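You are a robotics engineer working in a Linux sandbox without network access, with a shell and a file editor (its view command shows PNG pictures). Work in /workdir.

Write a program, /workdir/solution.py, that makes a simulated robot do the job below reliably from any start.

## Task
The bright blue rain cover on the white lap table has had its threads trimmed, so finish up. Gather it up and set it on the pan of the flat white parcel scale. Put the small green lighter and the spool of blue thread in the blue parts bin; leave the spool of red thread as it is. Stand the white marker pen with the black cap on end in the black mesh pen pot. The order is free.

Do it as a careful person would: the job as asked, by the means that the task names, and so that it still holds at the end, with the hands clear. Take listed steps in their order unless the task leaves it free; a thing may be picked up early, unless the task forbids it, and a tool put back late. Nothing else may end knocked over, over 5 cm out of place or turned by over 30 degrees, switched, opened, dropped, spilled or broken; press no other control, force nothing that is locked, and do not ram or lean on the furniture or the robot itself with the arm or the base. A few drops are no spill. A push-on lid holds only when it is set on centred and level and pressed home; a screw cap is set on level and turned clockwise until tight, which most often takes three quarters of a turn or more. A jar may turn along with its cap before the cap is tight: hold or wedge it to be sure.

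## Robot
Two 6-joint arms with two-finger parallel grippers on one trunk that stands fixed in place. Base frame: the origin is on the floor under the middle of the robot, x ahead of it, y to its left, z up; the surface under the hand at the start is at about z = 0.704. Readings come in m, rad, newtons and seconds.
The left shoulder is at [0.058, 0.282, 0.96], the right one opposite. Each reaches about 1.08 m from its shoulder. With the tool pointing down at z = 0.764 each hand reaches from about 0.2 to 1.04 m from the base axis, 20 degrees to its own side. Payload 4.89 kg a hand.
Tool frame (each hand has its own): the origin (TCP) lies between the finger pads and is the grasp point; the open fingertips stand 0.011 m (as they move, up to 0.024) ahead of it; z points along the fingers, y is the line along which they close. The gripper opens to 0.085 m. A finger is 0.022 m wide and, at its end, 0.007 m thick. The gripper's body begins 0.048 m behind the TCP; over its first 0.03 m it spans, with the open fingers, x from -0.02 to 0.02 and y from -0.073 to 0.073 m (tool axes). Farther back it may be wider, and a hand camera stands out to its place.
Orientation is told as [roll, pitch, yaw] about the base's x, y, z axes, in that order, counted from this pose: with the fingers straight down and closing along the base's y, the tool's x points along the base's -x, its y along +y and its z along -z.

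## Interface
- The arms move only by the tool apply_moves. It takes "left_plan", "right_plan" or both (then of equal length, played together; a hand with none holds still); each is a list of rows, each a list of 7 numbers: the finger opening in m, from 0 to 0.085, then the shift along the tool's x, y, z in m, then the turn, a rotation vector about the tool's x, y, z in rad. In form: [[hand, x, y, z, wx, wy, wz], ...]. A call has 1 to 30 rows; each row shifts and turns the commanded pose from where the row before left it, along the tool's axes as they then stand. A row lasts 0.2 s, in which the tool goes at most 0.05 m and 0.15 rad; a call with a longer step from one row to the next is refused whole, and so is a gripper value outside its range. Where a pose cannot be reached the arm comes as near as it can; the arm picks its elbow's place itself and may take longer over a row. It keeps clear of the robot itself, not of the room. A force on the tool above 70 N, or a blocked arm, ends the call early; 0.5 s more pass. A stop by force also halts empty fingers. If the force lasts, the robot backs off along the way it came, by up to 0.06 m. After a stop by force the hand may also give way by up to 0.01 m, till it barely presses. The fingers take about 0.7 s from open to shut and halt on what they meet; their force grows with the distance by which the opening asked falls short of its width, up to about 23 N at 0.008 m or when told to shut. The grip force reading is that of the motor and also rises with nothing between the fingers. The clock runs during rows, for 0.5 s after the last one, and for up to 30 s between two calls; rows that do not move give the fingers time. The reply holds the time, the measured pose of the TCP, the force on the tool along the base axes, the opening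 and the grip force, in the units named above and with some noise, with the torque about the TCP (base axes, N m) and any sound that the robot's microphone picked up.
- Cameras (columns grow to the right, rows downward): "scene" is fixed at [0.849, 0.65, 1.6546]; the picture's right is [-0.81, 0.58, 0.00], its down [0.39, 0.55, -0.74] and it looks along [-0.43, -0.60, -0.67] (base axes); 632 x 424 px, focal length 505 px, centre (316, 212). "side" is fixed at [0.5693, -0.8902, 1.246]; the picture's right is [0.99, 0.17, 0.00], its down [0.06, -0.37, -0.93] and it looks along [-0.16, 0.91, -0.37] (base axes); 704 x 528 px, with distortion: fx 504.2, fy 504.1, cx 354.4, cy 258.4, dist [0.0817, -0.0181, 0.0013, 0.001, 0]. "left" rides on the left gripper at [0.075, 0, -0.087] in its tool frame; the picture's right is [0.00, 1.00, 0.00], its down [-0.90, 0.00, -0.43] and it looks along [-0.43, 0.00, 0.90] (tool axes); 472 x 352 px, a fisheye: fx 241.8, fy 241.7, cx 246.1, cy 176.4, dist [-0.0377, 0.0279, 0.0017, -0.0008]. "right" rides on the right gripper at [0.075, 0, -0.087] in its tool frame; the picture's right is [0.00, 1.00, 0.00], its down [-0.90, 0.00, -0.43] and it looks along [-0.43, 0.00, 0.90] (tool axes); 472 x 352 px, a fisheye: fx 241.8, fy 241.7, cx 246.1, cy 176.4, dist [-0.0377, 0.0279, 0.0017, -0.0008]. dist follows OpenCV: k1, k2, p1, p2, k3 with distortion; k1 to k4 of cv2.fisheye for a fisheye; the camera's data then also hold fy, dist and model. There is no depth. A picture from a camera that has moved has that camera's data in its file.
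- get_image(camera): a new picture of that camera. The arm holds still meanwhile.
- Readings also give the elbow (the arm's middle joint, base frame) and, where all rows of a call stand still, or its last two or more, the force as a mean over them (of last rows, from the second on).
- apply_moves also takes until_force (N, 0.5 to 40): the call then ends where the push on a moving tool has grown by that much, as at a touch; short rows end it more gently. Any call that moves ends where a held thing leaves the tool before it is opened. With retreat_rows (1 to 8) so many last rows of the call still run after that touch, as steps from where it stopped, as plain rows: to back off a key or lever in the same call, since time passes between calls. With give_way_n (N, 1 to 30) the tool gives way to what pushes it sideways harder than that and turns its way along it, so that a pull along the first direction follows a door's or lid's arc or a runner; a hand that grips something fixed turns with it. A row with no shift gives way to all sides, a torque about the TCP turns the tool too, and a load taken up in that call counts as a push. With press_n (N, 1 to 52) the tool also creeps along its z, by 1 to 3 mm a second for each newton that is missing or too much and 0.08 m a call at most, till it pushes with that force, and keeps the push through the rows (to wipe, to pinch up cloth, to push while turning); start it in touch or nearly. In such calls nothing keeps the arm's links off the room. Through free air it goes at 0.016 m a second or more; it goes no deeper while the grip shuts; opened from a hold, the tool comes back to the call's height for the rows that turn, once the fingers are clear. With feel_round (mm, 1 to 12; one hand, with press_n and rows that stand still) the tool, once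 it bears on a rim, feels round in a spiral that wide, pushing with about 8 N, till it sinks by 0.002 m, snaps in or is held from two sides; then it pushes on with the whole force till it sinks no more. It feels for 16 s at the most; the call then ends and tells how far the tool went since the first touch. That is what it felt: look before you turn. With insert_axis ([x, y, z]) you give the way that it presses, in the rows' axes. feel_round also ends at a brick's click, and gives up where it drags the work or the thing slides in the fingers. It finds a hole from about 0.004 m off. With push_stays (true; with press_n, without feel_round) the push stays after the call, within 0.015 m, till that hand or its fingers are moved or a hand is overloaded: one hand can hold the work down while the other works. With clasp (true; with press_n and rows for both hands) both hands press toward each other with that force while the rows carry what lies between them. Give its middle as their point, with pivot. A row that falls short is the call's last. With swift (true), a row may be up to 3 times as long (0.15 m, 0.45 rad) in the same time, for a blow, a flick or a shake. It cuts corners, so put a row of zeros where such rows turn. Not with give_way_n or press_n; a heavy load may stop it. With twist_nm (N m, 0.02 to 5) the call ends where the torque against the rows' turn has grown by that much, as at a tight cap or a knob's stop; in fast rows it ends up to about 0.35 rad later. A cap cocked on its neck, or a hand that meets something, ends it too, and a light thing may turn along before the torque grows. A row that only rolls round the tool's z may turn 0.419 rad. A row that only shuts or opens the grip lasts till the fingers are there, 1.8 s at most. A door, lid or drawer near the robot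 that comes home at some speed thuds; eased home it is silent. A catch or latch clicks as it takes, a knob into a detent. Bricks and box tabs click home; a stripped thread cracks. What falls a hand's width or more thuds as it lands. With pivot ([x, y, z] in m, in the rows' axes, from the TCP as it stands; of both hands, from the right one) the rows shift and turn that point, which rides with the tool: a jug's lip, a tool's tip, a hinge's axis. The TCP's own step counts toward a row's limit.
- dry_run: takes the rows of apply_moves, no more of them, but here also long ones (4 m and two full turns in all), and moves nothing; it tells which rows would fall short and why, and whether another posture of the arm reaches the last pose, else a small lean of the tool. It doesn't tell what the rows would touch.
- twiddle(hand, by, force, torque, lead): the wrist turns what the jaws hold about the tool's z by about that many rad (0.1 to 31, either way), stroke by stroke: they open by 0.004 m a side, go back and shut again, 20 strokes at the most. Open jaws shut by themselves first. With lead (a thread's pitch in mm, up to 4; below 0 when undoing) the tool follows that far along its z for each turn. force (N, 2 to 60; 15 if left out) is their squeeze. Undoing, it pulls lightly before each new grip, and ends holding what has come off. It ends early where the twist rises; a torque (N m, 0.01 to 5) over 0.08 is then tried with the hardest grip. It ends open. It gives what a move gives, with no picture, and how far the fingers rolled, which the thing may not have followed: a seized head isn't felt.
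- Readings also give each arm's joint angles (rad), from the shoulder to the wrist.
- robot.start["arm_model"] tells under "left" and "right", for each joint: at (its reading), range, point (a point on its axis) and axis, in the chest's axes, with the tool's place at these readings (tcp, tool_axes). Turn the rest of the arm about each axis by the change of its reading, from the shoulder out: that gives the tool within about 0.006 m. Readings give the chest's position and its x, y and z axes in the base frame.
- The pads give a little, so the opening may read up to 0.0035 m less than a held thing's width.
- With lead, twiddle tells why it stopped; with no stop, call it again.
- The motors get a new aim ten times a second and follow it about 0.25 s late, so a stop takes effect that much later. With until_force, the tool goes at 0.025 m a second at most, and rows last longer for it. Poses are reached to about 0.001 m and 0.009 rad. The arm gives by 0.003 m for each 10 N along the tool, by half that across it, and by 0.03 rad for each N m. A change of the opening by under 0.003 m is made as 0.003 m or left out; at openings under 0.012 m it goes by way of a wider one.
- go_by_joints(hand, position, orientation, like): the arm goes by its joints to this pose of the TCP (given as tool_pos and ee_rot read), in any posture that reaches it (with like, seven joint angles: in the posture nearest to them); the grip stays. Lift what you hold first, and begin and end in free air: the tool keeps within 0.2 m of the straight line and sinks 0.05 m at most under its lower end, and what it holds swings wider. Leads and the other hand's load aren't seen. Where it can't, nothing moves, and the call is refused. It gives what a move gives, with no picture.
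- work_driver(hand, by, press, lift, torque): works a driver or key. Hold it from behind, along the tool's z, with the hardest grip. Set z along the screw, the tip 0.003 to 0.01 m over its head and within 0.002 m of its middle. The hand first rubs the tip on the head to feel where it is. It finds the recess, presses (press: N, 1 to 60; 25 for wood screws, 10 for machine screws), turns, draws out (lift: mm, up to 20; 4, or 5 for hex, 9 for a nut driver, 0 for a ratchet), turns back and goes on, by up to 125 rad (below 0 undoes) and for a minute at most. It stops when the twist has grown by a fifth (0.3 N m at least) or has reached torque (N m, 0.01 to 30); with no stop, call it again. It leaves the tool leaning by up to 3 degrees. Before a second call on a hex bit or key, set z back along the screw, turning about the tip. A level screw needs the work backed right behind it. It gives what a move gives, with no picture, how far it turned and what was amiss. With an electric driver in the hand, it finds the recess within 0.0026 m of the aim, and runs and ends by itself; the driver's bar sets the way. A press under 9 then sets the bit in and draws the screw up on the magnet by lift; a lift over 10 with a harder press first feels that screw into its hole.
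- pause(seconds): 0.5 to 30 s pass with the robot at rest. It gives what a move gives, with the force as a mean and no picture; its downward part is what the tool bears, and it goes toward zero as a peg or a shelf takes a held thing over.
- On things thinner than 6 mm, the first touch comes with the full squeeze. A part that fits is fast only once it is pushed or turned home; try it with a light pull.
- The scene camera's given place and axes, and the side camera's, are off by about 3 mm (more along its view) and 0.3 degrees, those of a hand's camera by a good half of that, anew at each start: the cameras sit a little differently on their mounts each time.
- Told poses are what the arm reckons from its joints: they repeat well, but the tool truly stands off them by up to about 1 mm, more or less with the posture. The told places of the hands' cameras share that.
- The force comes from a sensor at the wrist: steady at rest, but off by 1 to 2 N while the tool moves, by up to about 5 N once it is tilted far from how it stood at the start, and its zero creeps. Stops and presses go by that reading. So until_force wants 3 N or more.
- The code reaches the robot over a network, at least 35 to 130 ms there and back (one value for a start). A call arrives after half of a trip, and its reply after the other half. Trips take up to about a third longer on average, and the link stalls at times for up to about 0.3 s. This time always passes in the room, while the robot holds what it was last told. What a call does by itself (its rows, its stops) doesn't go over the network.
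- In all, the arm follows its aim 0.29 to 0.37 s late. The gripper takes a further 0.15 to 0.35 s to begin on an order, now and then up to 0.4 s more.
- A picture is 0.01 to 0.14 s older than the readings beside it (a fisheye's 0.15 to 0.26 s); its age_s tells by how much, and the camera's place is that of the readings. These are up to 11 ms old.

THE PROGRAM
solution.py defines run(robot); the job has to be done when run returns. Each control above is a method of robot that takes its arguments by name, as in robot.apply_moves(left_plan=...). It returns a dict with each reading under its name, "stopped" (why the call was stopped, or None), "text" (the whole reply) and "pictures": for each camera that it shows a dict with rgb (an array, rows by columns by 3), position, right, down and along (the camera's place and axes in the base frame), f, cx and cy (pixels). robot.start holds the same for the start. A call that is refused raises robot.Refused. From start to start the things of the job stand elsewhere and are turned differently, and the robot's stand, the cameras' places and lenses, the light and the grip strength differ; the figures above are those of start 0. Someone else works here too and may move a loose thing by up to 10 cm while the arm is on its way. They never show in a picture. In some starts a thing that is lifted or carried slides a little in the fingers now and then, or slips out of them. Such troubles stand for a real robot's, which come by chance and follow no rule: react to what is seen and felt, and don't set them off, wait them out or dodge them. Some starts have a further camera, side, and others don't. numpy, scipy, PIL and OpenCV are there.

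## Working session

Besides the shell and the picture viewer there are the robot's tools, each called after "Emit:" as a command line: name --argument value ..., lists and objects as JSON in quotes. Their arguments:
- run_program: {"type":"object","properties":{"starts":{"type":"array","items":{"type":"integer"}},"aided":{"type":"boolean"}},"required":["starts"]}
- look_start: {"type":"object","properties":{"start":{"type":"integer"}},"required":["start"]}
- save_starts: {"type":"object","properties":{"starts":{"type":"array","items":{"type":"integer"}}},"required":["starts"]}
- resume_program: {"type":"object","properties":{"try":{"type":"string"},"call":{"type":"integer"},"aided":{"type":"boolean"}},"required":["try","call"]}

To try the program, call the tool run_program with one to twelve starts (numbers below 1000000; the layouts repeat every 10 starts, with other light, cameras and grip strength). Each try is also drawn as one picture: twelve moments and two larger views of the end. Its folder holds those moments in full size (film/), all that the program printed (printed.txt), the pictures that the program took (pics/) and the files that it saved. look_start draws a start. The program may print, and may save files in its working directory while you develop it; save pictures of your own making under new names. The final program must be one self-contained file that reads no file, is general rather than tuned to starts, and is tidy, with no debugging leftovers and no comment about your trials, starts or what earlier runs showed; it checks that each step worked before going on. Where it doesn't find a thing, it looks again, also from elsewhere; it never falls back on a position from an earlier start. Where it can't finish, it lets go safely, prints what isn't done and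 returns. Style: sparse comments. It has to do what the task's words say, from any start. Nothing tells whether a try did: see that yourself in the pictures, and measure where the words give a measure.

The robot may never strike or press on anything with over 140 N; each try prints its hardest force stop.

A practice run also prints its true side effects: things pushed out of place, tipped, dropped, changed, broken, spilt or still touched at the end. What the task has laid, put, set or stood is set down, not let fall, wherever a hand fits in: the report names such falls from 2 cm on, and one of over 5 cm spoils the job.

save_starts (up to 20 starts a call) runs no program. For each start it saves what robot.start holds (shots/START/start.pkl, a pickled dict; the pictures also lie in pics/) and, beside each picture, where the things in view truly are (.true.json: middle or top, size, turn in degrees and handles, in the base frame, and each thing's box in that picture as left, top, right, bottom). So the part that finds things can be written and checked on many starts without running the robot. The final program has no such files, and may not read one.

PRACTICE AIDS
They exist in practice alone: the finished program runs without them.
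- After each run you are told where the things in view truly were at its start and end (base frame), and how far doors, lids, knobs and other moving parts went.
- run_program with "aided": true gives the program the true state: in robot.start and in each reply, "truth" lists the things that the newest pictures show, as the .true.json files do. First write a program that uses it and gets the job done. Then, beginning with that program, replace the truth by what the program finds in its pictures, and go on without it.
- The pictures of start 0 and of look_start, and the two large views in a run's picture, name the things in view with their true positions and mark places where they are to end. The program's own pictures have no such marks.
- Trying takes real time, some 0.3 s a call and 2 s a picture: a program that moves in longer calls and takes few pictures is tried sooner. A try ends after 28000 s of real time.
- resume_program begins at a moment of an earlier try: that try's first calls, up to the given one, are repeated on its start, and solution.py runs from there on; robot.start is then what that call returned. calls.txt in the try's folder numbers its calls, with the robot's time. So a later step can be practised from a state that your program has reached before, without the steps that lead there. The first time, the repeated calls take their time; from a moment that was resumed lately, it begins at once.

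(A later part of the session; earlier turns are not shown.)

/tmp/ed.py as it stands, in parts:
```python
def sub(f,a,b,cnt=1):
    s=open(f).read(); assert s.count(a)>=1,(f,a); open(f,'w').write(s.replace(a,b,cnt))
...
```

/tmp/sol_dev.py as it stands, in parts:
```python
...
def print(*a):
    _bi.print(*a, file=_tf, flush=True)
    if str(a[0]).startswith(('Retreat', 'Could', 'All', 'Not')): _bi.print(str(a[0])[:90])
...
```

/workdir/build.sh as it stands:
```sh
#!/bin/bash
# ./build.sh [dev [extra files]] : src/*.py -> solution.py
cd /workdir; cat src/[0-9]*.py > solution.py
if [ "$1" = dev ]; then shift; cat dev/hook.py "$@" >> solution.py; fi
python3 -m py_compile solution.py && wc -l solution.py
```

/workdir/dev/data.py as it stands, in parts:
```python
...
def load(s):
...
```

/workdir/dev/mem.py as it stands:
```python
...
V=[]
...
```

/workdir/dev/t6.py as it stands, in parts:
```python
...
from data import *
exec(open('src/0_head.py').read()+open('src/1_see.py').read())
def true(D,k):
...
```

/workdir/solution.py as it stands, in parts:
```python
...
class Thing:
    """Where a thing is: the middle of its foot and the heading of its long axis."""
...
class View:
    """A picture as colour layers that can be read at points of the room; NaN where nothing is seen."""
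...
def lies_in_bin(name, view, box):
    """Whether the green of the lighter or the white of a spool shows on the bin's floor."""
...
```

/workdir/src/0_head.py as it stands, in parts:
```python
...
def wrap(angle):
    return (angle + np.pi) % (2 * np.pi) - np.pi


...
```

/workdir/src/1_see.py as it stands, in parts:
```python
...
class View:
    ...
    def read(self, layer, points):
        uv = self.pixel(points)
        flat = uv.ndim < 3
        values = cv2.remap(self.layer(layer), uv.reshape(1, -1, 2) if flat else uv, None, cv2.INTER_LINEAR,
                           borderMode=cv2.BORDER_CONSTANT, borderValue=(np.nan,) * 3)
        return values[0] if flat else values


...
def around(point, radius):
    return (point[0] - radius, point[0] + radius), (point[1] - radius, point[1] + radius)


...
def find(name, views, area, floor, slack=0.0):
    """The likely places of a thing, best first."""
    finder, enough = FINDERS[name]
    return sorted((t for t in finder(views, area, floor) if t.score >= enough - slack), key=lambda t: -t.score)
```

```bash
cd /workdir && diff /tmp/final_v1.py solution.py; cat dev/lg.py | head -40; cat dev/ed.py
```

```text
3c3
< from functools import partial
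---
> from functools import lru_cache, partial
85,88c85,87
< def balanced(rgb):
<     """The picture without its colour cast, judged from its nearly grey pixels."""
<     rgb = rgb.astype(np.float32)
<     some = rgb[::4, ::4].reshape(-1, 3)
---
> def colour_cast(rgb):
>     """The picture's colour cast, judged from its nearly grey pixels."""
>     some = rgb[::4, ::4].reshape(-1, 3).astype(np.float32)
95c94,113
<     return rgb / np.exp(cast).astype(np.float32)
---
>     return np.exp(cast).astype(np.float32)
> 
> 
> def colour_layer(rgb, name):
>     if name == "colour":
>         return np.log(rgb + 12)
>     if name == "light":
>         return np.log(rgb.mean(2) + 15)
>     r, g, b = np.moveaxis(cv2.GaussianBlur(rgb, (0, 0), 0.6), -1, 0)
>     if name == "green":
>         return ramp((g - np.maximum(r, b)) / (g + 10), 0.08, 0.3)
>     if name == "red":
>         return ramp((r - np.maximum(g, b)) / (r + 10), 0.2, 0.45)
>     if name == "pale":
>         return ramp(np.ptp([r, g, b], axis=0) / (g + 10), 0.3, 0.18)
>     vivid = ramp((b - np.maximum(r, g)) / (b + 10), 0.52, 0.62)
>     if name == "vivid":
>         return vivid
>     depth, hue = {"blue": ((0.2, 0.32), (-0.03, 0.04)), "bluish": ((0.12, 0.2), (-0.06, 0))}[name]
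>     return ramp((b - g) / (b + 10), *depth) * ramp((g - r) / (b + 10), *hue) * (1 - vivid)
104,117c122,123
<         self.fisheye = pic.get("model") == "fisheye"
<         rgb = balanced(pic["rgb"])
<         r, g, b = np.moveaxis(cv2.GaussianBlur(rgb, (0, 0), 0.6), -1, 0)
<         depth, vivid = (b - g) / (b + 10), ramp((b - np.maximum(r, g)) / (b + 10), 0.52, 0.62)
<         self.layers = {
<             "colour": np.log(rgb + 12),
<             "light": np.log(rgb.mean(2) + 15),
<             "vivid": vivid,
<             "blue": ramp(depth, 0.2, 0.32) * ramp((g - r) / (b + 10), -0.03, 0.04) * (1 - vivid),
<             "bluish": ramp(depth, 0.12, 0.2) * ramp((g - r) / (b + 10), -0.06, 0) * (1 - vivid),
<             "green": ramp((g - np.maximum(r, b)) / (g + 10), 0.08, 0.3),
<             "pale": ramp(np.ptp([r, g, b], axis=0) / (g + 10), 0.3, 0.18),
<             "red": ramp((r - np.maximum(g, b)) / (r + 10), 0.2, 0.45),
<         }
---
>         self.fisheye, self.cast = pic.get("model") == "fisheye", colour_cast(pic["rgb"])
>         self.hidden = np.zeros(pic["rgb"].shape[:2], np.uint8)
119c125
<             v, u = np.indices(r.shape)
---
>             v, u = np.indices(self.hidden.shape)
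122c128
<             hidden = (~((v < 0.07 + 0.6 * opening) | between | beside) | (np.hypot(u, v) > 1.0)).astype(np.uint8)
---
>             self.hidden[~((v < 0.07 + 0.6 * opening) | between | beside) | (np.hypot(u, v) > 1.0)] = 1
125,127c131,137
<                 cv2.circle(hidden, self.pixel(ball[:3]).astype(int).tolist(), int(size) + 3, 1, -1)
<             for layer in self.layers.values():
<                 layer[hidden > 0] = np.nan
---
>                 cv2.circle(self.hidden, self.pixel(ball[:3]).astype(int).tolist(), int(size) + 3, 1, -1)
> 
>     @lru_cache(maxsize=60)
>     def layer(self, name):
>         image = colour_layer(self.pic["rgb"].astype(np.float32) / self.cast, name)
>         image[self.hidden > 0] = np.nan
>         return image
150c160
<         values = cv2.remap(self.layers[layer], uv.reshape(1, -1, 2) if flat else uv, None, cv2.INTER_LINEAR,
---
>         values = cv2.remap(self.layer(layer), uv.reshape(1, -1, 2) if flat else uv, None, cv2.INTER_LINEAR,
165,166c175,176
<     """Median over the first axis of what is not NaN; zero where all is."""
<     stack = np.sort(stack, 0)
---
>     """Median over the first axis, which is sorted in place, of what is not NaN; zero where all is."""
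>     stack.sort(0)
180,184c190,195
<     maps = [view.read(layer, points) for view in views]
<     if layer == "light":
<         size = int(0.35 / (points[1, 0, 0] - points[0, 0, 0]))
<         maps = [m - smooth(m, size) for m in maps]
<     return middle(np.array(maps))
---
>     maps = np.empty((len(views), *points.shape[:2]), np.float32)
>     for image, view in zip(maps, views):
>         image[:] = view.read(layer, points)
>         if layer == "light":
>             image -= smooth(image, int(0.35 / (points[1, 0, 0] - points[0, 0, 0])))
>     return middle(maps)
287,289c298,303
<     scores = np.array([pattern.scan(image, yaw) for yaw in pattern.turns])
<     return [Thing(kind, at_height(point, floor), float(pattern.turns[scores[:, i, j].argmax()]), score)
<             for (i, j), point, score in peaks(scores.max(0), points, count, pattern.half[0])]
---
>     best, yaws = np.full(image.shape, -np.inf), np.zeros(image.shape)
>     for yaw in pattern.turns:
>         score = pattern.scan(image, yaw)
>         best, yaws = np.maximum(best, score), np.where(score > best, yaw, yaws)
>     return [Thing(kind, at_height(point, floor), float(yaws[i]), score)
>             for i, point, score in peaks(best, points, count, pattern.half[0])]
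305c319
<     rows, columns = view.layers["blue"].shape
---
>     rows, columns = view.hidden.shape
315c329
<         blue = view.layers["bluish"]
---
>         blue = view.layer("bluish")
317c331
<         solid = ndimage.binary_erosion(ndimage.binary_fill_holes(view.layers["blue"] > 0.5))
---
>         solid = ndimage.binary_erosion(ndimage.binary_fill_holes(view.layer("blue") > 0.5))
504,507c518,520
<     heights = SURFACE + np.arange(-0.06, 0.415, 0.01)
<     points, match = np.array([grid(AREA, z, 0.005) for z in heights], np.float32), []
<     for plane in points:
<         total, squares, count = 0.0, 0.0, 0.0
---
>     points, match = [], []
>     for z in SURFACE + np.arange(-0.06, 0.415, 0.01):
>         plane, total, squares, count = grid(AREA, z, 0.005).astype(np.float32), 0.0, 0.0, 0.0
517,519c530,533
<         match.append(cv2.blur(pairs, (7, 7)) / (count * (count - 1) + 12))
<     match = np.array(match)
<     points, match = points[match > 0.15], match[match > 0.15]
---
>         agreed = cv2.blur(pairs, (7, 7)) / (count * (count - 1) + 12)
>         points.append(plane[agreed > 0.15])
>         match.append(agreed[agreed > 0.15])
>     points, match = np.concatenate(points), np.concatenate(match)
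522c536
<         shape = view.layers["light"].shape
---
>         shape = view.hidden.shape
524c538
<         seen = np.isfinite(view.layers["light"][v, u]) & (u > 0) & (v > 0)
---
>         seen = (view.hidden[v, u] == 0) & (u > 0) & (v > 0)
529a544
>     View.layer.cache_clear()
import sys,pickle,glob,time
sys.path.insert(0,'dev')
src=''.join(open(f).read() for f in sorted(glob.glob('/workdir/src/[0-9]*.py')))
exec(src)
np.set_printoptions(precision=3,suppress=True,linewidth=160)
def loadlog(run): return pickle.load(open(glob.glob(f'/workdir/runs/{run}*/log.pkl')[-1],'rb'))
def view(P): return View(P['pic'],P['read'].get(P['cam']+'_grip_width',OPEN))
def th(t): return None if t is None else f"{t.kind} {t.foot.round(3).tolist()} {np.degrees(wrap(t.yaw)):.0f}d s={t.score:.2f}"
def montage(L,ids,nc=3,sc=1,out='dev/m1.png'):
    ims=[]
    for i in ids:
        im=L['pics'][i]['pic']['rgb'][...,::-1].copy(); im=cv2.resize(im,(int(472*sc),int(352*sc)),interpolation=cv2.INTER_CUBIC if sc>1 else cv2.INTER_AREA)
        cv2.putText(im,f"{i} n{L['pics'][i]['n']} {L['pics'][i]['ctx'][-30:]}",(3,14),0,0.45,(0,255,255),1); ims.append(im)
    while len(ims)%nc: ims.append(ims[0]*0)
    cv2.imwrite(out,np.vstack([np.hstack(ims[i:i+nc]) for i in range(0,len(ims),nc)]))
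def sub(f,a,b,cnt=1):
    s=open(f).read(); assert s.count(a)>=1,(f,a); open(f,'w').write(s.replace(a,b,cnt))
def between(f,a,b,new):
    s=open(f).read(); i=s.index(a); j=s.index(b,i); open(f,'w').write(s[:i]+new+s[j:])
```

```bash
cd /workdir && cp solution.py /tmp/final_v2.py && python - <<'E'
exec(open('dev/ed.py').read())
sub('src/1_see.py','''    """Median over the first axis, which is sorted in place, of what is not NaN; zero where all is."""
    stack.sort(0)''','''    """Median over the first axis of what is not NaN; zero where all is."""
    stack = np.sort(stack, 0)''')
E
./build.sh; cat dev/mem.py; cat runs/017_start160/pics/365_left.json; head -c 600 runs/017_start160/calls.txt
```

```text
1381 solution.py
import resource,json,glob,time,sys
exec(open('/workdir/solution.py').read())
from PIL import Image
print('imports',rss())
V=[]
for f in sorted(glob.glob(sys.argv[1]+'/pics/0*.png'))[:34]:
    if '/000_' in f or not f.endswith(('left.png','right.png')): continue
    p=json.load(open(f[:-3]+'json')); p['rgb']=np.array(Image.open(f).convert('RGB')); V.append(View(p))
print(len(V),'views',rss()); t=time.time()
R=Room(V); print('room',rss(),round(time.time()-t),R.floor,R.shelf)
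for n in FINDERS:
    g=find(n,V,AREA,R.floor,0.12); print(n,rss(),round(time.time()-t),g[0].foot.round(3))
{"position": [0.3121, 0.3571, 1.1095], "right": [0.7251, 0.6886, -0.0027], "down": [0.6691, -0.7036, 0.2394], "along": [0.1629, -0.1755, -0.9709], "f": 241.8, "cx": 246.1, "cy": 176.4, "fy": 241.7, "dist": [-0.0377, 0.0279, 0.0017, -0.0008], "model": "fisheye", "age_s": 0.164}1 1.8 s apply_moves
2 4.7 s apply_moves
3 4.8 s get_image
4 4.9 s get_image
5 6.7 s apply_moves
6 6.8 s get_image
7 6.9 s get_image
8 9.2 s apply_moves
9 9.3 s get_image
10 9.4 s get_image
11 10.9 s apply_moves
12 11.1 s get_image
13 11.2 s get_image
14 13.7 s apply_moves
15 13.8 s get_image
16 13.9 s get_image
17 15.7 s apply_moves
18 15.8 s get_image
19 15.9 s get_image
20 17.5 s apply_moves
21 17.6 s get_image
22 17.7 s get_image
23 20.0 s apply_moves
24 20.1 s get_image
25 20.2 s get_image
26 22.0 s apply_moves
27 22.1 s get_image
28 22.2 s get_image
29 24.8 s apply_moves
30 24.9 s get_ima
```

```bash
cd /workdir && cat > dev/t30.py <<'E'
import glob,json,types,sys,numpy as np
from PIL import Image
def mod(p):
    m=types.ModuleType(p); sys.modules[p]=m; exec(open(p).read(),m.__dict__); return m
M={'v1':mod('/tmp/final_v1.py'),'v2':mod('/tmp/final_v2.py'),'now':mod('/workdir/solution.py')}
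B={160:(0.324,0.344,161),161:(0.326,0.391,6),162:(0.295,0.328,53),163:(0.335,0.388,-61),164:(0.873,0.337,-38),165:(0.819,0.406,158),166:(0.333,0.387,65),167:(0.934,0.401,169),168:(0.856,0.279,-3),169:(0.798,0.347,-139)}
for s,(x,y,a) in B.items():
    out={k:['',''] for k in M}
    for f in sorted(glob.glob(f'runs/017_start{s}/pics/*.png')):
        if not f.endswith(('left.png','right.png')) or int(f.split('/')[-1][:3])<50: continue
        p=json.load(open(f[:-3]+'json')); d=np.array([x,y,0.73])-p['position']
        if not 0.36<np.linalg.norm(d)<0.42 or d@p['along']/np.linalg.norm(d)<0.96: continue
        p['rgb']=np.array(Image.open(f).convert('RGB'))
        for k,m in M.items():
            v=m.View(p); box=m.Thing('bin',np.array([x,y,0.7]),np.radians(a))
            for i,n in enumerate(('lighter','spool')): out[k][i]+='+' if m.lies_in_bin(n,v,box) else '.'
    print(s,'lighter',out['now'][0][:12],'| spool',*(f'{k} {out[k][1][:12]:12}' for k in M), out['v1']==out['now'])
E
python dev/t30.py; python dev/mem.py runs/017_start160
```

```text
160 lighter .+++++++++++ | spool v1 ++++++++++++ v2 ++++++++++++ now ++++++++++++ True
161 lighter .+++ | spool v1 ++++         v2 +...         now ++++         True
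162 lighter .+++++++++++ | spool v1 ++++++++++++ v2 .....+...... now ++++++++++++ True
163 lighter .+++++++++++ | spool v1 ++++++++++++ v2 ....+...+... now ++++++++++++ True
164 lighter .+++++++++++ | spool v1 ...+++++++++ v2 ....+...+... now ...+++++++++ True
165 lighter .+++ | spool v1 .+++         v2 ++++         now .+++         True
166 lighter ..++++++++++ | spool v1 +.++++++++++ v2 ......+...+. now +.++++++++++ True
167 lighter .+++ | spool v1 ++++         v2 ++++         now ++++         True
168 lighter .+++++++++++ | spool v1 ++++++++++++ v2 ............ now ++++++++++++ True
169 lighter ..+++++ | spool v1 +.+++++      v2 +.++++.      now +.+++++      True
imports (97, 97)
30 views (122, 117)
room (286, 204) 9 0.6997221918106079 0.9471145272254944
scale (286, 206) 12 [ 0.372 -0.031  0.7  ]
bin (286, 207) 17 [0.324 0.348 0.7  ]
pot (286, 231) 20 [ 0.366 -0.31   0.7  ]
lighter (286, 205) 23 [0.421 0.155 0.7  ]
spool (336, 241) 29 [0.291 0.085 0.7  ]
red spool (343, 241) 32 [ 0.401 -0.47   0.7  ]
marker (343, 218) 40 [ 0.444 -0.177  0.7  ]
```

```bash
cd /workdir && python - <<'E'
s=open('dev/t30.py').read()
s=s.replace("""        for k,m in M.items():
            v=m.View(p); box=m.Thing('bin',np.array([x,y,0.7]),np.radians(a))
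""","""        if len(out['now'][0])>=7: break
        N=M['now']; box=N.find('bin',[N.View(p)],N.around([x,y],0.3),0.7)
        if not box: continue
        box=box[0]; yaw=np.degrees(N.wrap(box.yaw-np.radians(a)))
        for k,m in M.items():
            v=m.View(p)
""").replace("out['v1']==out['now'])","out['v1']==out['now'],'yaw off',round(yaw))")
open('dev/t30.py','w').write(s)
E
time python dev/t30.py
```

```text
160 lighter .++++++ | spool v1 ...++++      v2 .......      now ...++++      True yaw off -91
161 lighter .+++ | spool v1 ...+         v2 ..++         now ...+         True yaw off -89
162 lighter .++++++ | spool v1 ...++++      v2 .......      now ...++++      True yaw off -88
163 lighter .++++++ | spool v1 ...++++      v2 .......      now ...++++      True yaw off -90
164 lighter .++++++ | spool v1 ...++++      v2 .....+.      now ...++++      True yaw off -89
165 lighter .+++ | spool v1 ...+         v2 ..++         now ...+         True yaw off -90
166 lighter ..+++++ | spool v1 ....+++      v2 .......      now ....+++      True yaw off -90
167 lighter .+++ | spool v1 ...+         v2 ...+         now ...+         True yaw off -90
168 lighter .++++++ | spool v1 ...++++      v2 .......      now ...++++      True yaw off -91
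169 lighter ..+++++ | spool v1 ....+++      v2 ......+      now ....+++      True yaw off -90
real	0m21.177s
user	0m20.713s
sys	0m3.594s
```

Emit:
run_program --starts '[170,171,172,173,174,175,176,177,178,179]' --aided false

```text
start 170: the program ran to its end; ended at 393 s after 228 calls; force stops 0; side effects: none; picture: runs/018_start170/film.png
truly, at the start (base frame, m): marker pen middle [0.442, -0.176, 0.709], turned -145.0 degrees; pen pot middle [0.363, -0.311, 0.749], turned 115.0 degrees; thread spool middle [0.29, 0.085, 0.721], turned 9.0 degrees; parts bin middle [0.324, 0.344, 0.762], turned 161.0 degrees; thread lighter middle [0.416, 0.15, 0.706], turned 51.0 degrees; bright blue rain cover middle [0.894, 0.033, 0.96], its own corners (two of the hem, then the upper outer ends) [[0.809, 0.12, 0.967], [0.803, -0.018, 0.959], [0.954, -0.12, 0.971], [0.999, 0.147, 0.959]], the middle of its top edge [0.983, 0.017, 0.953], 90% lying open; parcel scale pan top [0.388, -0.03, 0.718], turned -90.0 degrees
truly, at the end (base frame, m): marker pen middle [0.37, -0.326, 0.77], turned -75.0 degrees; pen pot middle [0.363, -0.311, 0.749], turned 115.0 degrees; thread spool middle [0.337, 0.389, 0.725], turned 126.0 degrees; parts bin middle [0.324, 0.344, 0.763], turned 161.0 degrees; thread lighter middle [0.301, 0.306, 0.71], turned 24.0 degrees; bright blue rain cover middle [0.388, -0.036, 0.742], its own corners (two of the hem, then the upper outer ends) [[0.307, -0.039, 0.719], [0.362, -0.054, 0.718], [0.44, -0.101, 0.721], [0.406, -0.028, 0.726]], the middle of its top edge [0.429, -0.005, 0.763], 32% lying open; parcel scale pan top [0.388, -0.03, 0.718], turned -90.0 degrees; bottle cap middle [0.558, -0.458, 0.891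], turned 110.0 degrees
truly, parts that move: parcel scale tare button slides from 0 (shut) to 2 (open) mm: -0 at the start, -0 to -0 on the way, -0 at the end; left folding leg turns from 0 (shut) to 96 (open) degrees: -0 at the start, -0 to -0 on the way, 0 at the end; right folding leg turns from 0 (shut) to 96 (open) degrees: -0 at the start, -0 to -0 on the way, -0 at the end
Retreating: the fingers missed the lighter
All done.

start 171: the program ran to its end; ended at 877 s after 508 calls; force stops 0; side effects: none; picture: runs/018_start171/film.png
truly, at the start (base frame, m): marker pen middle [0.38, -0.305, 0.709], turned -108.0 degrees; pen pot middle [0.272, -0.41, 0.749], turned -47.0 degrees; thread spool middle [0.49, 0.333, 0.721], turned 127.0 degrees; parts bin middle [0.326, 0.391, 0.762], turned 6.0 degrees; thread lighter middle [0.303, 0.174, 0.706], turned 90.0 degrees; bright blue rain cover middle [0.894, 0.033, 0.96], its own corners (two of the hem, then the upper outer ends) [[0.809, 0.119, 0.967], [0.803, -0.018, 0.959], [0.954, -0.12, 0.971], [0.999, 0.147, 0.959]], the middle of its top edge [0.983, 0.017, 0.953], 90% lying open; parcel scale pan top [0.388, -0.03, 0.718], turned -90.0 degrees; bottle cap middle [0.558, -0.458, 0.891], turned 110.0 degrees; lap table middle [0.852, -0.051, 0.931], turned -90.0 degrees
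truly, at the end (base frame, m): marker pen middle [0.271, -0.406, 0.771], turned 132.0 degrees; pen pot middle [0.272, -0.41, 0.749], turned -47.0 degrees; thread spool middle [0.431, 0.303, 0.714], turned -28.0 degrees; parts bin middle [0.326, 0.391, 0.763], turned 6.0 degrees; thread lighter middle [0.32, 0.33, 0.71], turned 51.0 degrees; bright blue rain cover middle [0.385, -0.043, 0.739], its own corners (two of the hem, then the upper outer ends) [[0.308, -0.045, 0.721], [0.367, -0.05, 0.718], [0.391, -0.11, 0.719], [0.391, -0.014, 0.718]], the middle of its top edge [0.435, -0.031, 0.747], 35% lying open; parcel scale pan top [0.388, -0.03, 0.718], turned -90.0 degrees; bottle cap middle [0.558, -0.458, 0.891], turned 110.0 degrees
truly, parts that move: parcel scale tare button slides from 0 (shut) to 2 (open) mm: -0 at the start, -0 to -0 on the way, -0 at the end; left folding leg turns from 0 (shut) to 96 (open) degrees: -0 at the start, -0 to -0 on the way, 0 at the end; right folding leg turns from 0 (shut) to 96 (open) degrees: -0 at the start, -0 to -0 on the way, -0 at the end
Retreating: the right hand was stopped: stopped in row 4 (right hand): the held thing left the tool; the commanded pose is now the measured one
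Retreating: there is no room for the hand
Retreating: the spool was not found
Retreating: there is no room for the hand
Retreating: there is no room for the hand
Retreating: there is no room for the hand
Retreating: there is no room for the hand
Retreating: the spool was not found
Retreating: there is no room for the hand
Not done: blue spool in the bin

start 172: the program ran to its end; ended at 553 s after 295 calls; force stops 0; side effects: none; picture: runs/018_start172/film.png
truly, at the start (base frame, m): marker pen middle [0.291, -0.248, 0.709], turned 121.0 degrees; pen pot middle [0.278, -0.386, 0.749], turned -44.0 degrees; thread spool middle [0.333, 0.101, 0.721], turned -167.0 degrees; parts bin middle [0.295, 0.328, 0.763], turned 53.0 degrees; thread lighter middle [0.256, 0.138, 0.706], turned -21.0 degrees; bright blue rain cover middle [0.844, -0.017, 0.96], its own corners (two of the hem, then the upper outer ends) [[0.759, 0.07, 0.967], [0.753, -0.068, 0.959], [0.904, -0.17, 0.971], [0.949, 0.097, 0.959]], the middle of its top edge [0.933, -0.033, 0.953], 90% lying open; parcel scale pan top [0.338, -0.08, 0.718], turned -90.0 degrees; bottle cap middle [0.508, -0.508, 0.891], turned 110.0 degrees; parcel scale tare button middle [0.234, -0.135, 0.719], slid to -0.0 (shut 0.0, open 0.002); parcel scale middle [0.32, -0.08, 0.709], turned -90.0 degrees; mains cord middle [0.541, 0.256, 0.708]; water bottle middle [0.508, -0.508, 0.799], turned 110.0 degrees; thread spool middle [0.35, -0.52, 0.721], turned -90.0 degrees; USB connector middle [0.548, 0.372, 0.703], turned 91.0 degrees; USB charger middle [0.536, 0.496, 0.748], turned -95.0 degrees; white extension plug middle [0.54, 0.538, 0.73], turned -95.0 degrees
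truly, at the end (base frame, m): marker pen middle [0.279, -0.386, 0.771], turned -147.0 degrees; pen pot middle [0.278, -0.386, 0.749], turned -44.0 degrees; thread spool middle [0.325, 0.311, 0.725], turned 146.0 degrees; parts bin middle [0.295, 0.328, 0.763], turned 53.0 degrees; thread lighter middle [0.253, 0.354, 0.71], turned 8.0 degrees; bright blue rain cover middle [0.344, -0.094, 0.745], its own corners (two of the hem, then the upper outer ends) [[0.305, -0.137, 0.718], [0.413, -0.11, 0.737], [0.41, -0.063, 0.723], [0.383, -0.059, 0.725]], the middle of its top edge [0.305, -0.059, 0.737], 29% lying open; parcel scale pan top [0.338, -0.08, 0.718], turned -90.0 degrees; bottle cap middle [0.508, -0.508, 0.891], turned 110.0 degrees
truly, parts that move: parcel scale tare button slides from 0 (shut) to 2 (open) mm: -0 at the start, -0 to -0 on the way, -0 at the end; left folding leg turns from 0 (shut) to 96 (open) degrees: -0 at the start, -0 to -0 on the way, -0 at the end; right folding leg turns from 0 (shut) to 96 (open) degrees: -0 at the start, -0 to -0 on the way, -0 at the end
Retreating: the right hand was stopped: stopped in row 4 (right hand): the held thing left the tool; the commanded pose is now the measured one
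Retreating: the fingers missed the spool
All done.

start 173: the program ran to its end; ended at 425 s after 230 calls; force stops 0; side effects: none; picture: runs/018_start173/film.png
truly, at the start (base frame, m): marker pen middle [0.446, -0.174, 0.71], turned -8.0 degrees; pen pot middle [0.313, -0.485, 0.749], turned 1.0 degrees; thread spool middle [0.45, 0.206, 0.721], turned -176.0 degrees; parts bin middle [0.335, 0.388, 0.762], turned -61.0 degrees; thread lighter middle [0.299, 0.186, 0.706], turned 160.0 degrees; bright blue rain cover middle [0.894, 0.033, 0.96], its own corners (two of the hem, then the upper outer ends) [[0.809, 0.119, 0.967], [0.803, -0.018, 0.959], [0.954, -0.12, 0.971], [0.999, 0.147, 0.959]], the middle of its top edge [0.983, 0.017, 0.953], 90% lying open; parcel scale pan top [0.388, -0.03, 0.718], turned -90.0 degrees; bottle cap middle [0.558, -0.458, 0.891], turned 110.0 degrees; mains cord middle [0.591, 0.306, 0.708]; lap table middle [0.852, -0.051, 0.931], turned -90.0 degrees; water bottle middle [0.558, -0.458, 0.799], turned 110.0 degrees; mains plug middle [0.65, 0.085, 0.725], turned -90.0 degrees; USB connector middle [0.598, 0.422, 0.703], turned 90.0 degrees
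truly, at the end (base frame, m): marker pen middle [0.32, -0.499, 0.77], turned -65.0 degrees; pen pot middle [0.313, -0.485, 0.749], turned 1.0 degrees; thread spool middle [0.38, 0.391, 0.725], turned -57.0 degrees; parts bin middle [0.335, 0.388, 0.763], turned -61.0 degrees; thread lighter middle [0.29, 0.357, 0.71], turned -105.0 degrees; bright blue rain cover middle [0.374, -0.033, 0.74], its own corners (two of the hem, then the upper outer ends) [[0.302, -0.027, 0.719], [0.327, -0.04, 0.719], [0.378, -0.087, 0.718], [0.393, -0.059, 0.728]], the middle of its top edge [0.433, -0.014, 0.757], 31% lying open; parcel scale pan top [0.388, -0.03, 0.718], turned -90.0 degrees; bottle cap middle [0.558, -0.458, 0.891], turned 110.0 degrees
truly, parts that move: parcel scale tare button slides from 0 (shut) to 2 (open) mm: -0 at the start, -0 to -0 on the way, -0 at the end; left folding leg turns from 0 (shut) to 96 (open) degrees: -0 at the start, -0 to 0.1 on the way, 0.1 at the end; right folding leg turns from 0 (shut) to 96 (open) degrees: -0 at the start, -0 to -0 on the way, -0 at the end
Retreating: the fingers missed the lighter
All done.

start 174: the program ran to its end; ended at 429 s after 256 calls; force stops 0; side effects: none; picture: runs/018_start174/film.png
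truly, at the start (base frame, m): marker pen middle [0.359, -0.058, 0.709], turned -100.0 degrees; pen pot middle [0.359, -0.216, 0.749], turned 153.0 degrees; thread spool middle [0.675, 0.373, 0.721], turned -43.0 degrees; parts bin middle [0.873, 0.337, 0.762], turned -38.0 degrees; thread lighter middle [0.685, 0.254, 0.706], turned -152.0 degrees; bright blue rain cover middle [0.938, -0.255, 0.96], its own corners (two of the hem, then the upper outer ends) [[0.939, -0.134, 0.967], [0.838, -0.227, 0.959], [0.872, -0.406, 0.971], [1.093, -0.249, 0.959]], the middle of its top edge [0.99, -0.33, 0.953], 90% lying open; parcel scale pan top [0.536, 0.058, 0.718], turned -135.0 degrees; bottle cap middle [0.354, -0.365, 0.891], turned 65.0 degrees; lap table middle [0.849, -0.285, 0.931], turned -135.0 degrees; water bottle middle [0.354, -0.365, 0.799], turned 65.0 degrees
truly, at the end (base frame, m): marker pen middle [0.362, -0.219, 0.771], turned -71.0 degrees; pen pot middle [0.359, -0.216, 0.749], turned 153.0 degrees; thread spool middle [0.887, 0.379, 0.725], turned -142.0 degrees; parts bin middle [0.873, 0.337, 0.763], turned -38.0 degrees; thread lighter middle [0.838, 0.314, 0.71], turned -173.0 degrees; bright blue rain cover middle [0.547, 0.055, 0.741], its own corners (two of the hem, then the upper outer ends) [[0.557, -0.02, 0.738], [0.607, 0.091, 0.731], [0.584, 0.063, 0.72], [0.54, 0.11, 0.724]], the middle of its top edge [0.507, 0.08, 0.763], 28% lying open; parcel scale pan top [0.536, 0.058, 0.718], turned -135.0 degrees; scouring sponge middle [0.792, -0.507, 0.963]
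truly, parts that move: parcel scale tare button slides from 0 (shut) to 2 (open) mm: -0 at the start, -0 to -0 on the way, -0 at the end; right folding leg turns from 0 (shut) to 96 (open) degrees: -0 at the start, -0 to -0 on the way, -0 at the end; left folding leg turns from 0 (shut) to 96 (open) degrees: -0 at the start, -0 to -0 on the way, -0 at the end
Retreating: the left hand was stopped: stopped in row 4 (left hand): the held thing left the tool; the commanded pose is now the measured one
Retreating: the left hand was stopped: stopped in row 4 (left hand): the held thing left the tool; the commanded pose is now the measured one
All done.

start 175: the program ran to its end; ended at 335 s after 196 calls; force stops 0; side effects: none; picture: runs/018_start175/film.png
truly, at the start (base frame, m): marker pen middle [0.32, -0.011, 0.709], turned 54.0 degrees; pen pot middle [0.355, -0.132, 0.749], turned 169.0 degrees; thread spool middle [0.615, 0.325, 0.721], turned -142.0 degrees; parts bin middle [0.818, 0.402, 0.762], turned 158.0 degrees; thread lighter middle [0.556, 0.273, 0.706], turned 72.0 degrees; bright blue rain cover middle [0.938, -0.255, 0.96], its own corners (two of the hem, then the upper outer ends) [[0.939, -0.134, 0.967], [0.838, -0.227, 0.959], [0.872, -0.406, 0.971], [1.093, -0.249, 0.959]], the middle of its top edge [0.99, -0.33, 0.953], 90% lying open; parcel scale pan top [0.536, 0.058, 0.718], turned -135.0 degrees; bottle cap middle [0.354, -0.365, 0.891], turned 65.0 degrees; lap table middle [0.849, -0.285, 0.931], turned -135.0 degrees; water bottle middle [0.354, -0.365, 0.799], turned 65.0 degrees
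truly, at the end (base frame, m): marker pen middle [0.358, -0.132, 0.771], turned -71.0 degrees; pen pot middle [0.355, -0.132, 0.749], turned 169.0 degrees; thread spool middle [0.809, 0.362, 0.725], turned -58.0 degrees; parts bin middle [0.818, 0.402, 0.763], turned 158.0 degrees; thread lighter middle [0.824, 0.449, 0.71], turned -67.0 degrees; bright blue rain cover middle [0.547, 0.052, 0.742], its own corners (two of the hem, then the upper outer ends) [[0.545, -0.038, 0.723], [0.62, 0.066, 0.74], [0.586, 0.1, 0.724], [0.546, 0.099, 0.719]], the middle of its top edge [0.506, 0.095, 0.754], 31% lying open; parcel scale pan top [0.536, 0.058, 0.718], turned -135.0 degrees; scouring sponge middle [0.792, -0.507, 0.963]
truly, parts that move: parcel scale tare button slides from 0 (shut) to 2 (open) mm: -0 at the start, -0 to -0 on the way, -0 at the end; right folding leg turns from 0 (shut) to 96 (open) degrees: -0 at the start, -0 to -0 on the way, -0 at the end; left folding leg turns from 0 (shut) to 96 (open) degrees: -0 at the start, -0 to -0 on the way, 0 at the end
All done.

start 176: the program ran to its end; ended at 405 s after 229 calls; force stops 0; side effects: none; picture: runs/018_start176/film.png
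truly, at the start (base frame, m): marker pen middle [0.332, -0.239, 0.709], turned -15.0 degrees; pen pot middle [0.284, -0.337, 0.749], turned 84.0 degrees; thread spool middle [0.368, 0.072, 0.721], turned 167.0 degrees; parts bin middle [0.333, 0.387, 0.762], turned 65.0 degrees; thread lighter middle [0.367, 0.209, 0.706], turned 133.0 degrees; bright blue rain cover middle [0.844, -0.017, 0.96], its own corners (two of the hem, then the upper outer ends) [[0.759, 0.069, 0.967], [0.753, -0.068, 0.959], [0.904, -0.17, 0.971], [0.949, 0.097, 0.959]], the middle of its top edge [0.933, -0.033, 0.953], 90% lying open; parcel scale pan top [0.338, -0.08, 0.718], turned -90.0 degrees; lap table middle [0.802, -0.101, 0.931], turned -90.0 degrees; scouring sponge middle [0.918, -0.299, 0.963]; bottle cap middle [0.508, -0.508, 0.891], turned 110.0 degrees; right folding leg middle [0.8, -0.333, 0.774], turned to -0.0 degrees (shut 0.0, open 96.0); water bottle middle [0.508, -0.508, 0.799], turned 110.0 degrees; mains plug middle [0.6, 0.035, 0.725], turned -90.0 degrees
truly, at the end (base frame, m): marker pen middle [0.286, -0.338, 0.771], turned -88.0 degrees; pen pot middle [0.284, -0.337, 0.749], turned 84.0 degrees; thread spool middle [0.301, 0.416, 0.725], turned 141.0 degrees; parts bin middle [0.333, 0.387, 0.763], turned 65.0 degrees; thread lighter middle [0.367, 0.354, 0.71], turned -160.0 degrees; bright blue rain cover middle [0.336, -0.088, 0.744], its own corners (two of the hem, then the upper outer ends) [[0.335, -0.161, 0.72], [0.419, -0.092, 0.732], [0.37, -0.002, 0.721], [0.323, -0.077, 0.718]], the middle of its top edge [0.289, -0.046, 0.748], 35% lying open; parcel scale pan top [0.338, -0.08, 0.718], turned -90.0 degrees; bottle cap middle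 [0.508, -0.508, 0.891], turned 110.0 degrees
truly, parts that move: right folding leg turns from 0 (shut) to 96 (open) degrees: -0 at the start, -0 to -0 on the way, 0 at the end; parcel scale tare button slides from 0 (shut) to 2 (open) mm: -0 at the start, -0 to -0 on the way, -0 at the end; left folding leg turns from 0 (shut) to 96 (open) degrees: -0 at the start, -0 to -0 on the way, -0 at the end; long power strip switch turns from -11 (shut) to 11 (open) degrees: 11 at the start, 11 to 11 on the way, 11 at the end
All done.

start 177: the program ran to its end; ended at 328 s after 196 calls; force stops 0; side effects: none; picture: runs/018_start177/film.png
truly, at the start (base frame, m): marker pen middle [0.277, -0.141, 0.709], turned 76.0 degrees; pen pot middle [0.477, -0.153, 0.749], turned -103.0 degrees; thread spool middle [0.75, 0.348, 0.721], turned 37.0 degrees; parts bin middle [0.934, 0.401, 0.762], turned 169.0 degrees; thread lighter middle [0.815, 0.119, 0.706], turned 45.0 degrees; bright blue rain cover middle [1.009, -0.255, 0.96], its own corners (two of the hem, then the upper outer ends) [[1.01, -0.134, 0.967], [0.909, -0.227, 0.959], [0.943, -0.406, 0.971], [1.164, -0.249, 0.959]], the middle of its top edge [1.061, -0.33, 0.953], 90% lying open; parcel scale pan top [0.607, 0.058, 0.718], turned -135.0 degrees; bottle cap middle [0.424, -0.365, 0.891], turned 65.0 degrees; water bottle middle [0.424, -0.365, 0.799], turned 65.0 degrees; lap table middle [0.92, -0.285, 0.931], turned -135.0 degrees
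truly, at the end (base frame, m): marker pen middle [0.478, -0.151, 0.771], turned -41.0 degrees; pen pot middle [0.477, -0.153, 0.749], turned -103.0 degrees; thread spool middle [0.94, 0.467, 0.725], turned -52.0 degrees; parts bin middle [0.934, 0.401, 0.763], turned 169.0 degrees; thread lighter middle [0.944, 0.352, 0.71], turned 119.0 degrees; bright blue rain cover middle [0.608, 0.051, 0.741], its own corners (two of the hem, then the upper outer ends) [[0.618, -0.028, 0.744], [0.673, 0.06, 0.724], [0.661, 0.084, 0.722], [0.605, 0.072, 0.718]], the middle of its top edge [0.561, 0.1, 0.741], 28% lying open; parcel scale pan top [0.607, 0.058, 0.718], turned -135.0 degrees; scouring sponge middle [0.863, -0.507, 0.963]
truly, parts that move: parcel scale tare button slides from 0 (shut) to 2 (open) mm: -0 at the start, -0 to -0 on the way, -0 at the end; left folding leg turns from 0 (shut) to 96 (open) degrees: -0 at the start, -0 to -0 on the way, -0 at the end; right folding leg turns from 0 (shut) to 96 (open) degrees: -0 at the start, -0 to -0 on the way, -0 at the end
All done.

start 178: the program ran to its end; ended at 789 s after 489 calls; force stops 0; side effects: none; picture: runs/018_start178/film.png
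truly, at the start (base frame, m): marker pen middle [0.377, -0.217, 0.709], turned 127.0 degrees; pen pot middle [0.27, -0.109, 0.749], turned 45.0 degrees; thread spool middle [0.689, 0.016, 0.721], turned -118.0 degrees; parts bin middle [0.856, 0.279, 0.762], turned -3.0 degrees; thread lighter middle [0.575, 0.192, 0.706], turned -14.0 degrees; bright blue rain cover middle [0.938, -0.326, 0.96], its own corners (two of the hem, then the upper outer ends) [[0.94, -0.204, 0.967], [0.838, -0.298, 0.959], [0.872, -0.476, 0.971], [1.093, -0.32, 0.959]], the middle of its top edge [0.99, -0.4, 0.953], 90% lying open; parcel scale pan top [0.536, -0.013, 0.718], turned -135.0 degrees; lap table middle [0.849, -0.356, 0.931], turned -135.0 degrees; bottle cap middle [0.354, -0.436, 0.891], turned 65.0 degrees; scouring sponge middle [0.792, -0.578, 0.963]
truly, at the end (base frame, m): marker pen middle [0.271, -0.106, 0.771], turned 132.0 degrees; pen pot middle [0.27, -0.109, 0.749], turned 45.0 degrees; thread spool middle [0.886, 0.189, 0.718], turned 85.0 degrees; parts bin middle [0.858, 0.284, 0.763], turned -4.0 degrees; thread lighter middle [0.837, 0.244, 0.71], turned -60.0 degrees; bright blue rain cover middle [0.543, -0.014, 0.746], its own corners (two of the hem, then the upper outer ends) [[0.506, -0.05, 0.718], [0.584, -0.052, 0.718], [0.595, 0.047, 0.72], [0.556, 0.013, 0.718]], the middle of its top edge [0.492, 0.016, 0.739], 30% lying open; parcel scale pan top [0.536, -0.013, 0.718], turned -135.0 degrees; scouring sponge middle [0.792, -0.577, 0.963]
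truly, parts that move: parcel scale tare button slides from 0 (shut) to 2 (open) mm: -0 at the start, -0 to -0 on the way, -0 at the end; left folding leg turns from 0 (shut) to 96 (open) degrees: -0 at the start, -0 to 0.1 on the way, 0.1 at the end; right folding leg turns from 0 (shut) to 96 (open) degrees: -0 at the start, -0 to -0 on the way, -0 at the end
Retreating: the left hand was stopped: stopped in row 12 (left hand): the held thing left the tool; the commanded pose is now the measured one
Retreating: the left hand was stopped: stopped in row 2 (left hand): the held thing left the tool; the commanded pose is now the measured one
Retreating: the left hand was stopped: stopped in row 19 (left hand): the held thing left the tool; the commanded pose is now the measured one
Retreating: there is no room for the hand
Retreating: the spool does not stay where it was seen
Retreating: the spool does not stay where it was seen
Retreating: there is no room for the hand
Not done: blue spool in the bin

start 179: the program ran to its end; ended at 406 s after 262 calls; force stops 0; side effects: none; picture: runs/018_start179/film.png
truly, at the start (base frame, m): marker pen middle [0.344, -0.09, 0.709], turned -134.0 degrees; pen pot middle [0.226, -0.112, 0.749], turned 39.0 degrees; thread spool middle [0.65, 0.146, 0.721], turned 26.0 degrees; parts bin middle [0.798, 0.347, 0.762], turned -139.0 degrees; thread lighter middle [0.652, 0.282, 0.706], turned -76.0 degrees; bright blue rain cover middle [0.938, -0.255, 0.96], its own corners (two of the hem, then the upper outer ends) [[0.94, -0.134, 0.967], [0.838, -0.227, 0.959], [0.872, -0.405, 0.971], [1.093, -0.249, 0.959]], the middle of its top edge [0.99, -0.33, 0.953], 90% lying open; parcel scale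 pan top [0.536, 0.058, 0.718], turned -135.0 degrees; bottle cap middle [0.354, -0.365, 0.891], turned 65.0 degrees
truly, at the end (base frame, m): marker pen middle [0.222, -0.116, 0.771], turned 161.0 degrees; pen pot middle [0.226, -0.112, 0.749], turned 39.0 degrees; thread spool middle [0.81, 0.303, 0.718], turned -3.0 degrees; parts bin middle [0.798, 0.347, 0.763], turned -139.0 degrees; thread lighter middle [0.746, 0.361, 0.71], turned -3.0 degrees; bright blue rain cover middle [0.54, 0.057, 0.741], its own corners (two of the hem, then the upper outer ends) [[0.528, -0.012, 0.727], [0.612, 0.079, 0.728], [0.568, 0.083, 0.725], [0.52, 0.118, 0.718]], the middle of its top edge [0.5, 0.1, 0.759], 29% lying open; parcel scale pan top [0.536, 0.058, 0.718], turned -135.0 degrees; scouring sponge middle [0.792, -0.507, 0.963]
truly, parts that move: parcel scale tare button slides from 0 (shut) to 2 (open) mm: -0 at the start, -0 to -0 on the way, -0 at the end; left folding leg turns from 0 (shut) to 96 (open) degrees: -0 at the start, -0 to -0 on the way, 0 at the end; right folding leg turns from 0 (shut) to 96 (open) degrees: -0 at the start, -0 to -0 on the way, -0 at the end
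Retreating: the left hand was stopped: stopped in row 11 (left hand): the held thing left the tool; the commanded pose is now the measured one
Retreating: the left hand was stopped: stopped in row 4 (left hand): the held thing left the tool; the commanded pose is now the measured one
All done.
```

View /workdir/runs/018_start171/film.png

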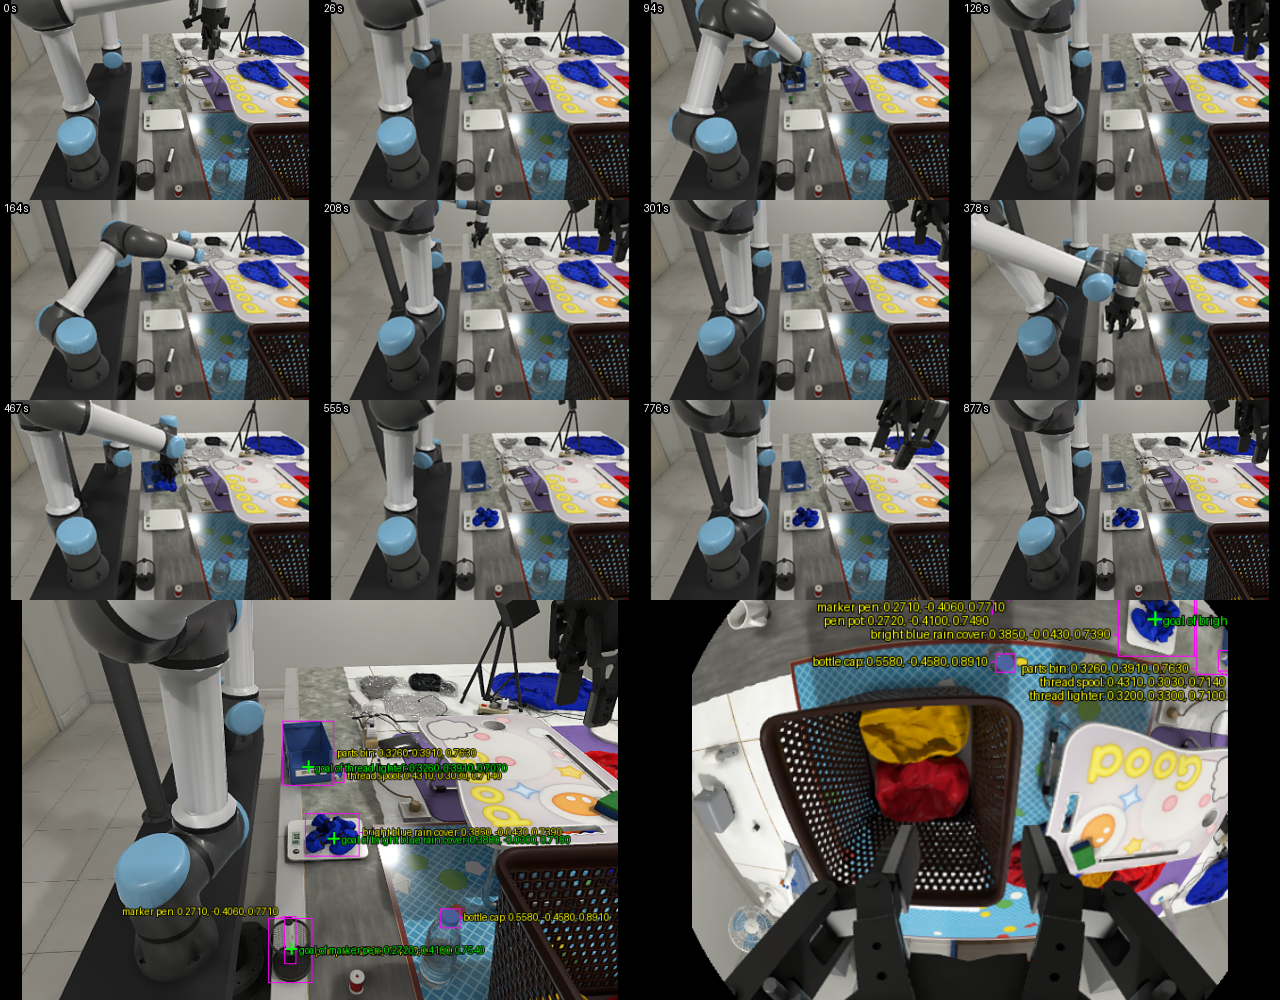

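```bash
cd /workdir
cat > dev/sheet.py <<'E'
import sys,glob,cv2,numpy as np
run,a,b=sys.argv[1],int(sys.argv[2]),int(sys.argv[3]); nc=int(sys.argv[4]) if len(sys.argv)>4 else 4
fs=[f for f in sorted(glob.glob(f'/workdir/runs/{run}/pics/*.png')) if a<=int(f.split('/')[-1][:3])<=b and f.endswith(('left.png','right.png'))]
sc=float(sys.argv[5]) if len(sys.argv)>5 else 0.8
ims=[]
for f in fs:
    im=cv2.resize(cv2.imread(f),None,fx=sc,fy=sc,interpolation=cv2.INTER_AREA); cv2.putText(im,f.split('/')[-1][:-4],(3,14),0,0.5,(0,255,255),2); ims.append(im)
while len(ims)%nc: ims.append(ims[0]*0)
cv2.imwrite('/workdir/dev/m1.png',np.vstack([np.hstack(ims[i:i+nc]) for i in range(0,len(ims),nc)])); print(len(fs))
E
ls runs/018_start171/pics/*.png | sed 's/.*\///' | tr '\n' ' '; echo;  ls runs/018_start178/pics/*.png | sed 's/.*\///' | tr '\n' ' '
```

```text
000_left.png 000_right.png 000_scene.png 000_side.png 003_left.png 004_right.png 007_left.png 008_right.png 010_left.png 011_right.png 013_left.png 014_right.png 017_left.png 018_right.png 020_left.png 021_right.png 023_left.png 024_right.png 027_left.png 028_right.png 030_left.png 031_right.png 033_left.png 034_right.png 037_left.png 038_right.png 040_left.png 041_right.png 043_left.png 044_right.png 047_left.png 048_right.png 050_left.png 051_right.png 056_left.png 061_left.png 068_right.png 080_right.png 091_left.png 095_left.png 098_left.png 106_right.png 119_left.png 122_left.png 126_left.png 129_left.png 132_left.png 135_left.png 139_left.png 143_left.png 146_left.png 150_left.png 153_left.png 156_left.png 160_left.png 164_left.png 168_left.png 169_right.png 172_left.png 173_right.png 175_left.png 176_right.png 178_left.png 179_right.png 181_left.png 182_right.png 184_left.png 185_right.png 187_left.png 188_right.png 190_left.png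 192_right.png 194_left.png 195_right.png 197_left.png 198_right.png 200_left.png 201_right.png 203_left.png 204_right.png 206_left.png 207_right.png 209_left.png 210_right.png 213_left.png 214_right.png 218_left.png 221_left.png 225_left.png 229_left.png 232_left.png 235_left.png 240_right.png 243_right.png 247_right.png 256_right.png 268_right.png 271_right.png 274_right.png 279_left.png 286_left.png 291_right.png 292_scene.png 293_side.png 294_left.png 301_left.png 305_left.png 310_right.png 317_right.png 320_left.png 321_scene.png 322_side.png 323_right.png 330_right.png 333_right.png 338_left.png 341_left.png 344_left.png 347_left.png 352_left.png 353_right.png 355_left.png 356_right.png 358_left.png 359_right.png 361_left.png 362_right.png 364_left.png 365_right.png 367_left.png 368_right.png 370_left.png 371_right.png 373_left.png 374_right.png 376_left.png 377_right.png 379_left.png 380_right.png 382_left.png 383_right.png 386_left.png 387_right.png 389_left.png 390_right.png 392_left.png 393_right.png 395_left.png 396_right.png 400_left.png 403_left.png 406_left.png 410_right.png 413_right.png 417_right.png 422_left.png 426_right.png 429_right.png 432_right.png 438_left.png 442_right.png 446_right.png 452_left.png 456_right.png 459_right.png 462_right.png 468_left.png 472_right.png 475_right.png 478_right.png 482_left.png 483_right.png 485_left.png 486_right.png 488_left.png 489_right.png 491_left.png 492_right.png 494_left.png 495_right.png 497_left.png 498_right.png 501_left.png 502_right.png 504_left.png 505_right.png 507_left.png 508_right.png 510_left.png 511_right.png 513_left.png 514_right.png 516_left.png 517_right.png 519_left.png 520_right.png 522_left.png 523_right.png 525_left.png 526_right.png 530_right.png 533_right.png 536_right.png 541_left.png 545_right.png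 548_right.png 552_right.png 
000_left.png 000_right.png 000_scene.png 000_side.png 003_left.png 004_right.png 007_left.png 008_right.png 010_left.png 011_right.png 013_left.png 014_right.png 017_left.png 018_right.png 020_left.png 021_right.png 023_left.png 024_right.png 027_left.png 028_right.png 030_left.png 031_right.png 033_left.png 034_right.png 037_left.png 038_right.png 040_left.png 041_right.png 044_left.png 045_right.png 047_left.png 048_right.png 050_left.png 051_right.png 055_left.png 059_left.png 063_left.png 080_left.png 084_left.png 088_left.png 092_left.png 108_left.png 112_left.png 116_left.png 129_left.png 136_left.png 140_left.png 144_left.png 148_left.png 151_left.png 154_left.png 158_left.png 161_left.png 166_left.png 171_right.png 174_right.png 181_left.png 197_right.png 200_right.png 206_left.png 214_left.png 226_right.png 229_right.png 232_right.png 238_right.png 245_right.png 251_left.png 252_scene.png 253_side.png 254_right.png 261_right.png 265_right.png 270_left.png 277_left.png 280_right.png 281_scene.png 282_side.png 283_left.png 290_left.png 294_left.png 297_left.png 300_left.png 305_left.png 310_left.png 313_left.png 316_left.png 320_left.png 323_left.png 328_left.png 331_left.png 334_left.png 337_left.png 340_left.png 344_left.png 347_left.png 351_left.png 354_left.png 357_left.png 360_left.png 363_left.png 366_left.png 369_left.png 375_left.png 378_left.png 383_left.png 387_left.png 390_left.png 394_left.png 398_left.png 401_left.png 406_left.png 410_left.png 415_left.png 418_left.png 421_left.png 424_left.png 427_left.png 430_left.png 434_left.png 440_left.png 445_left.png 448_left.png 452_left.png 457_left.png 460_left.png 463_left.png 468_left.png 472_left.png 475_left.png 480_left.png 485_left.png 488_left.png 492_left.png 495_left.png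 499_left.png 502_left.png 505_left.png 511_left.png 515_left.png 519_left.png 522_left.png 526_left.png 529_left.png 533_left.png 
```

```bash
cd /workdir && python dev/sheet.py 018_start171 95 164 4 0.8 && cp dev/m1.png dev/m2.png && python dev/sheet.py 018_start178 112 166 4 0.8
```

```text
17
12
```

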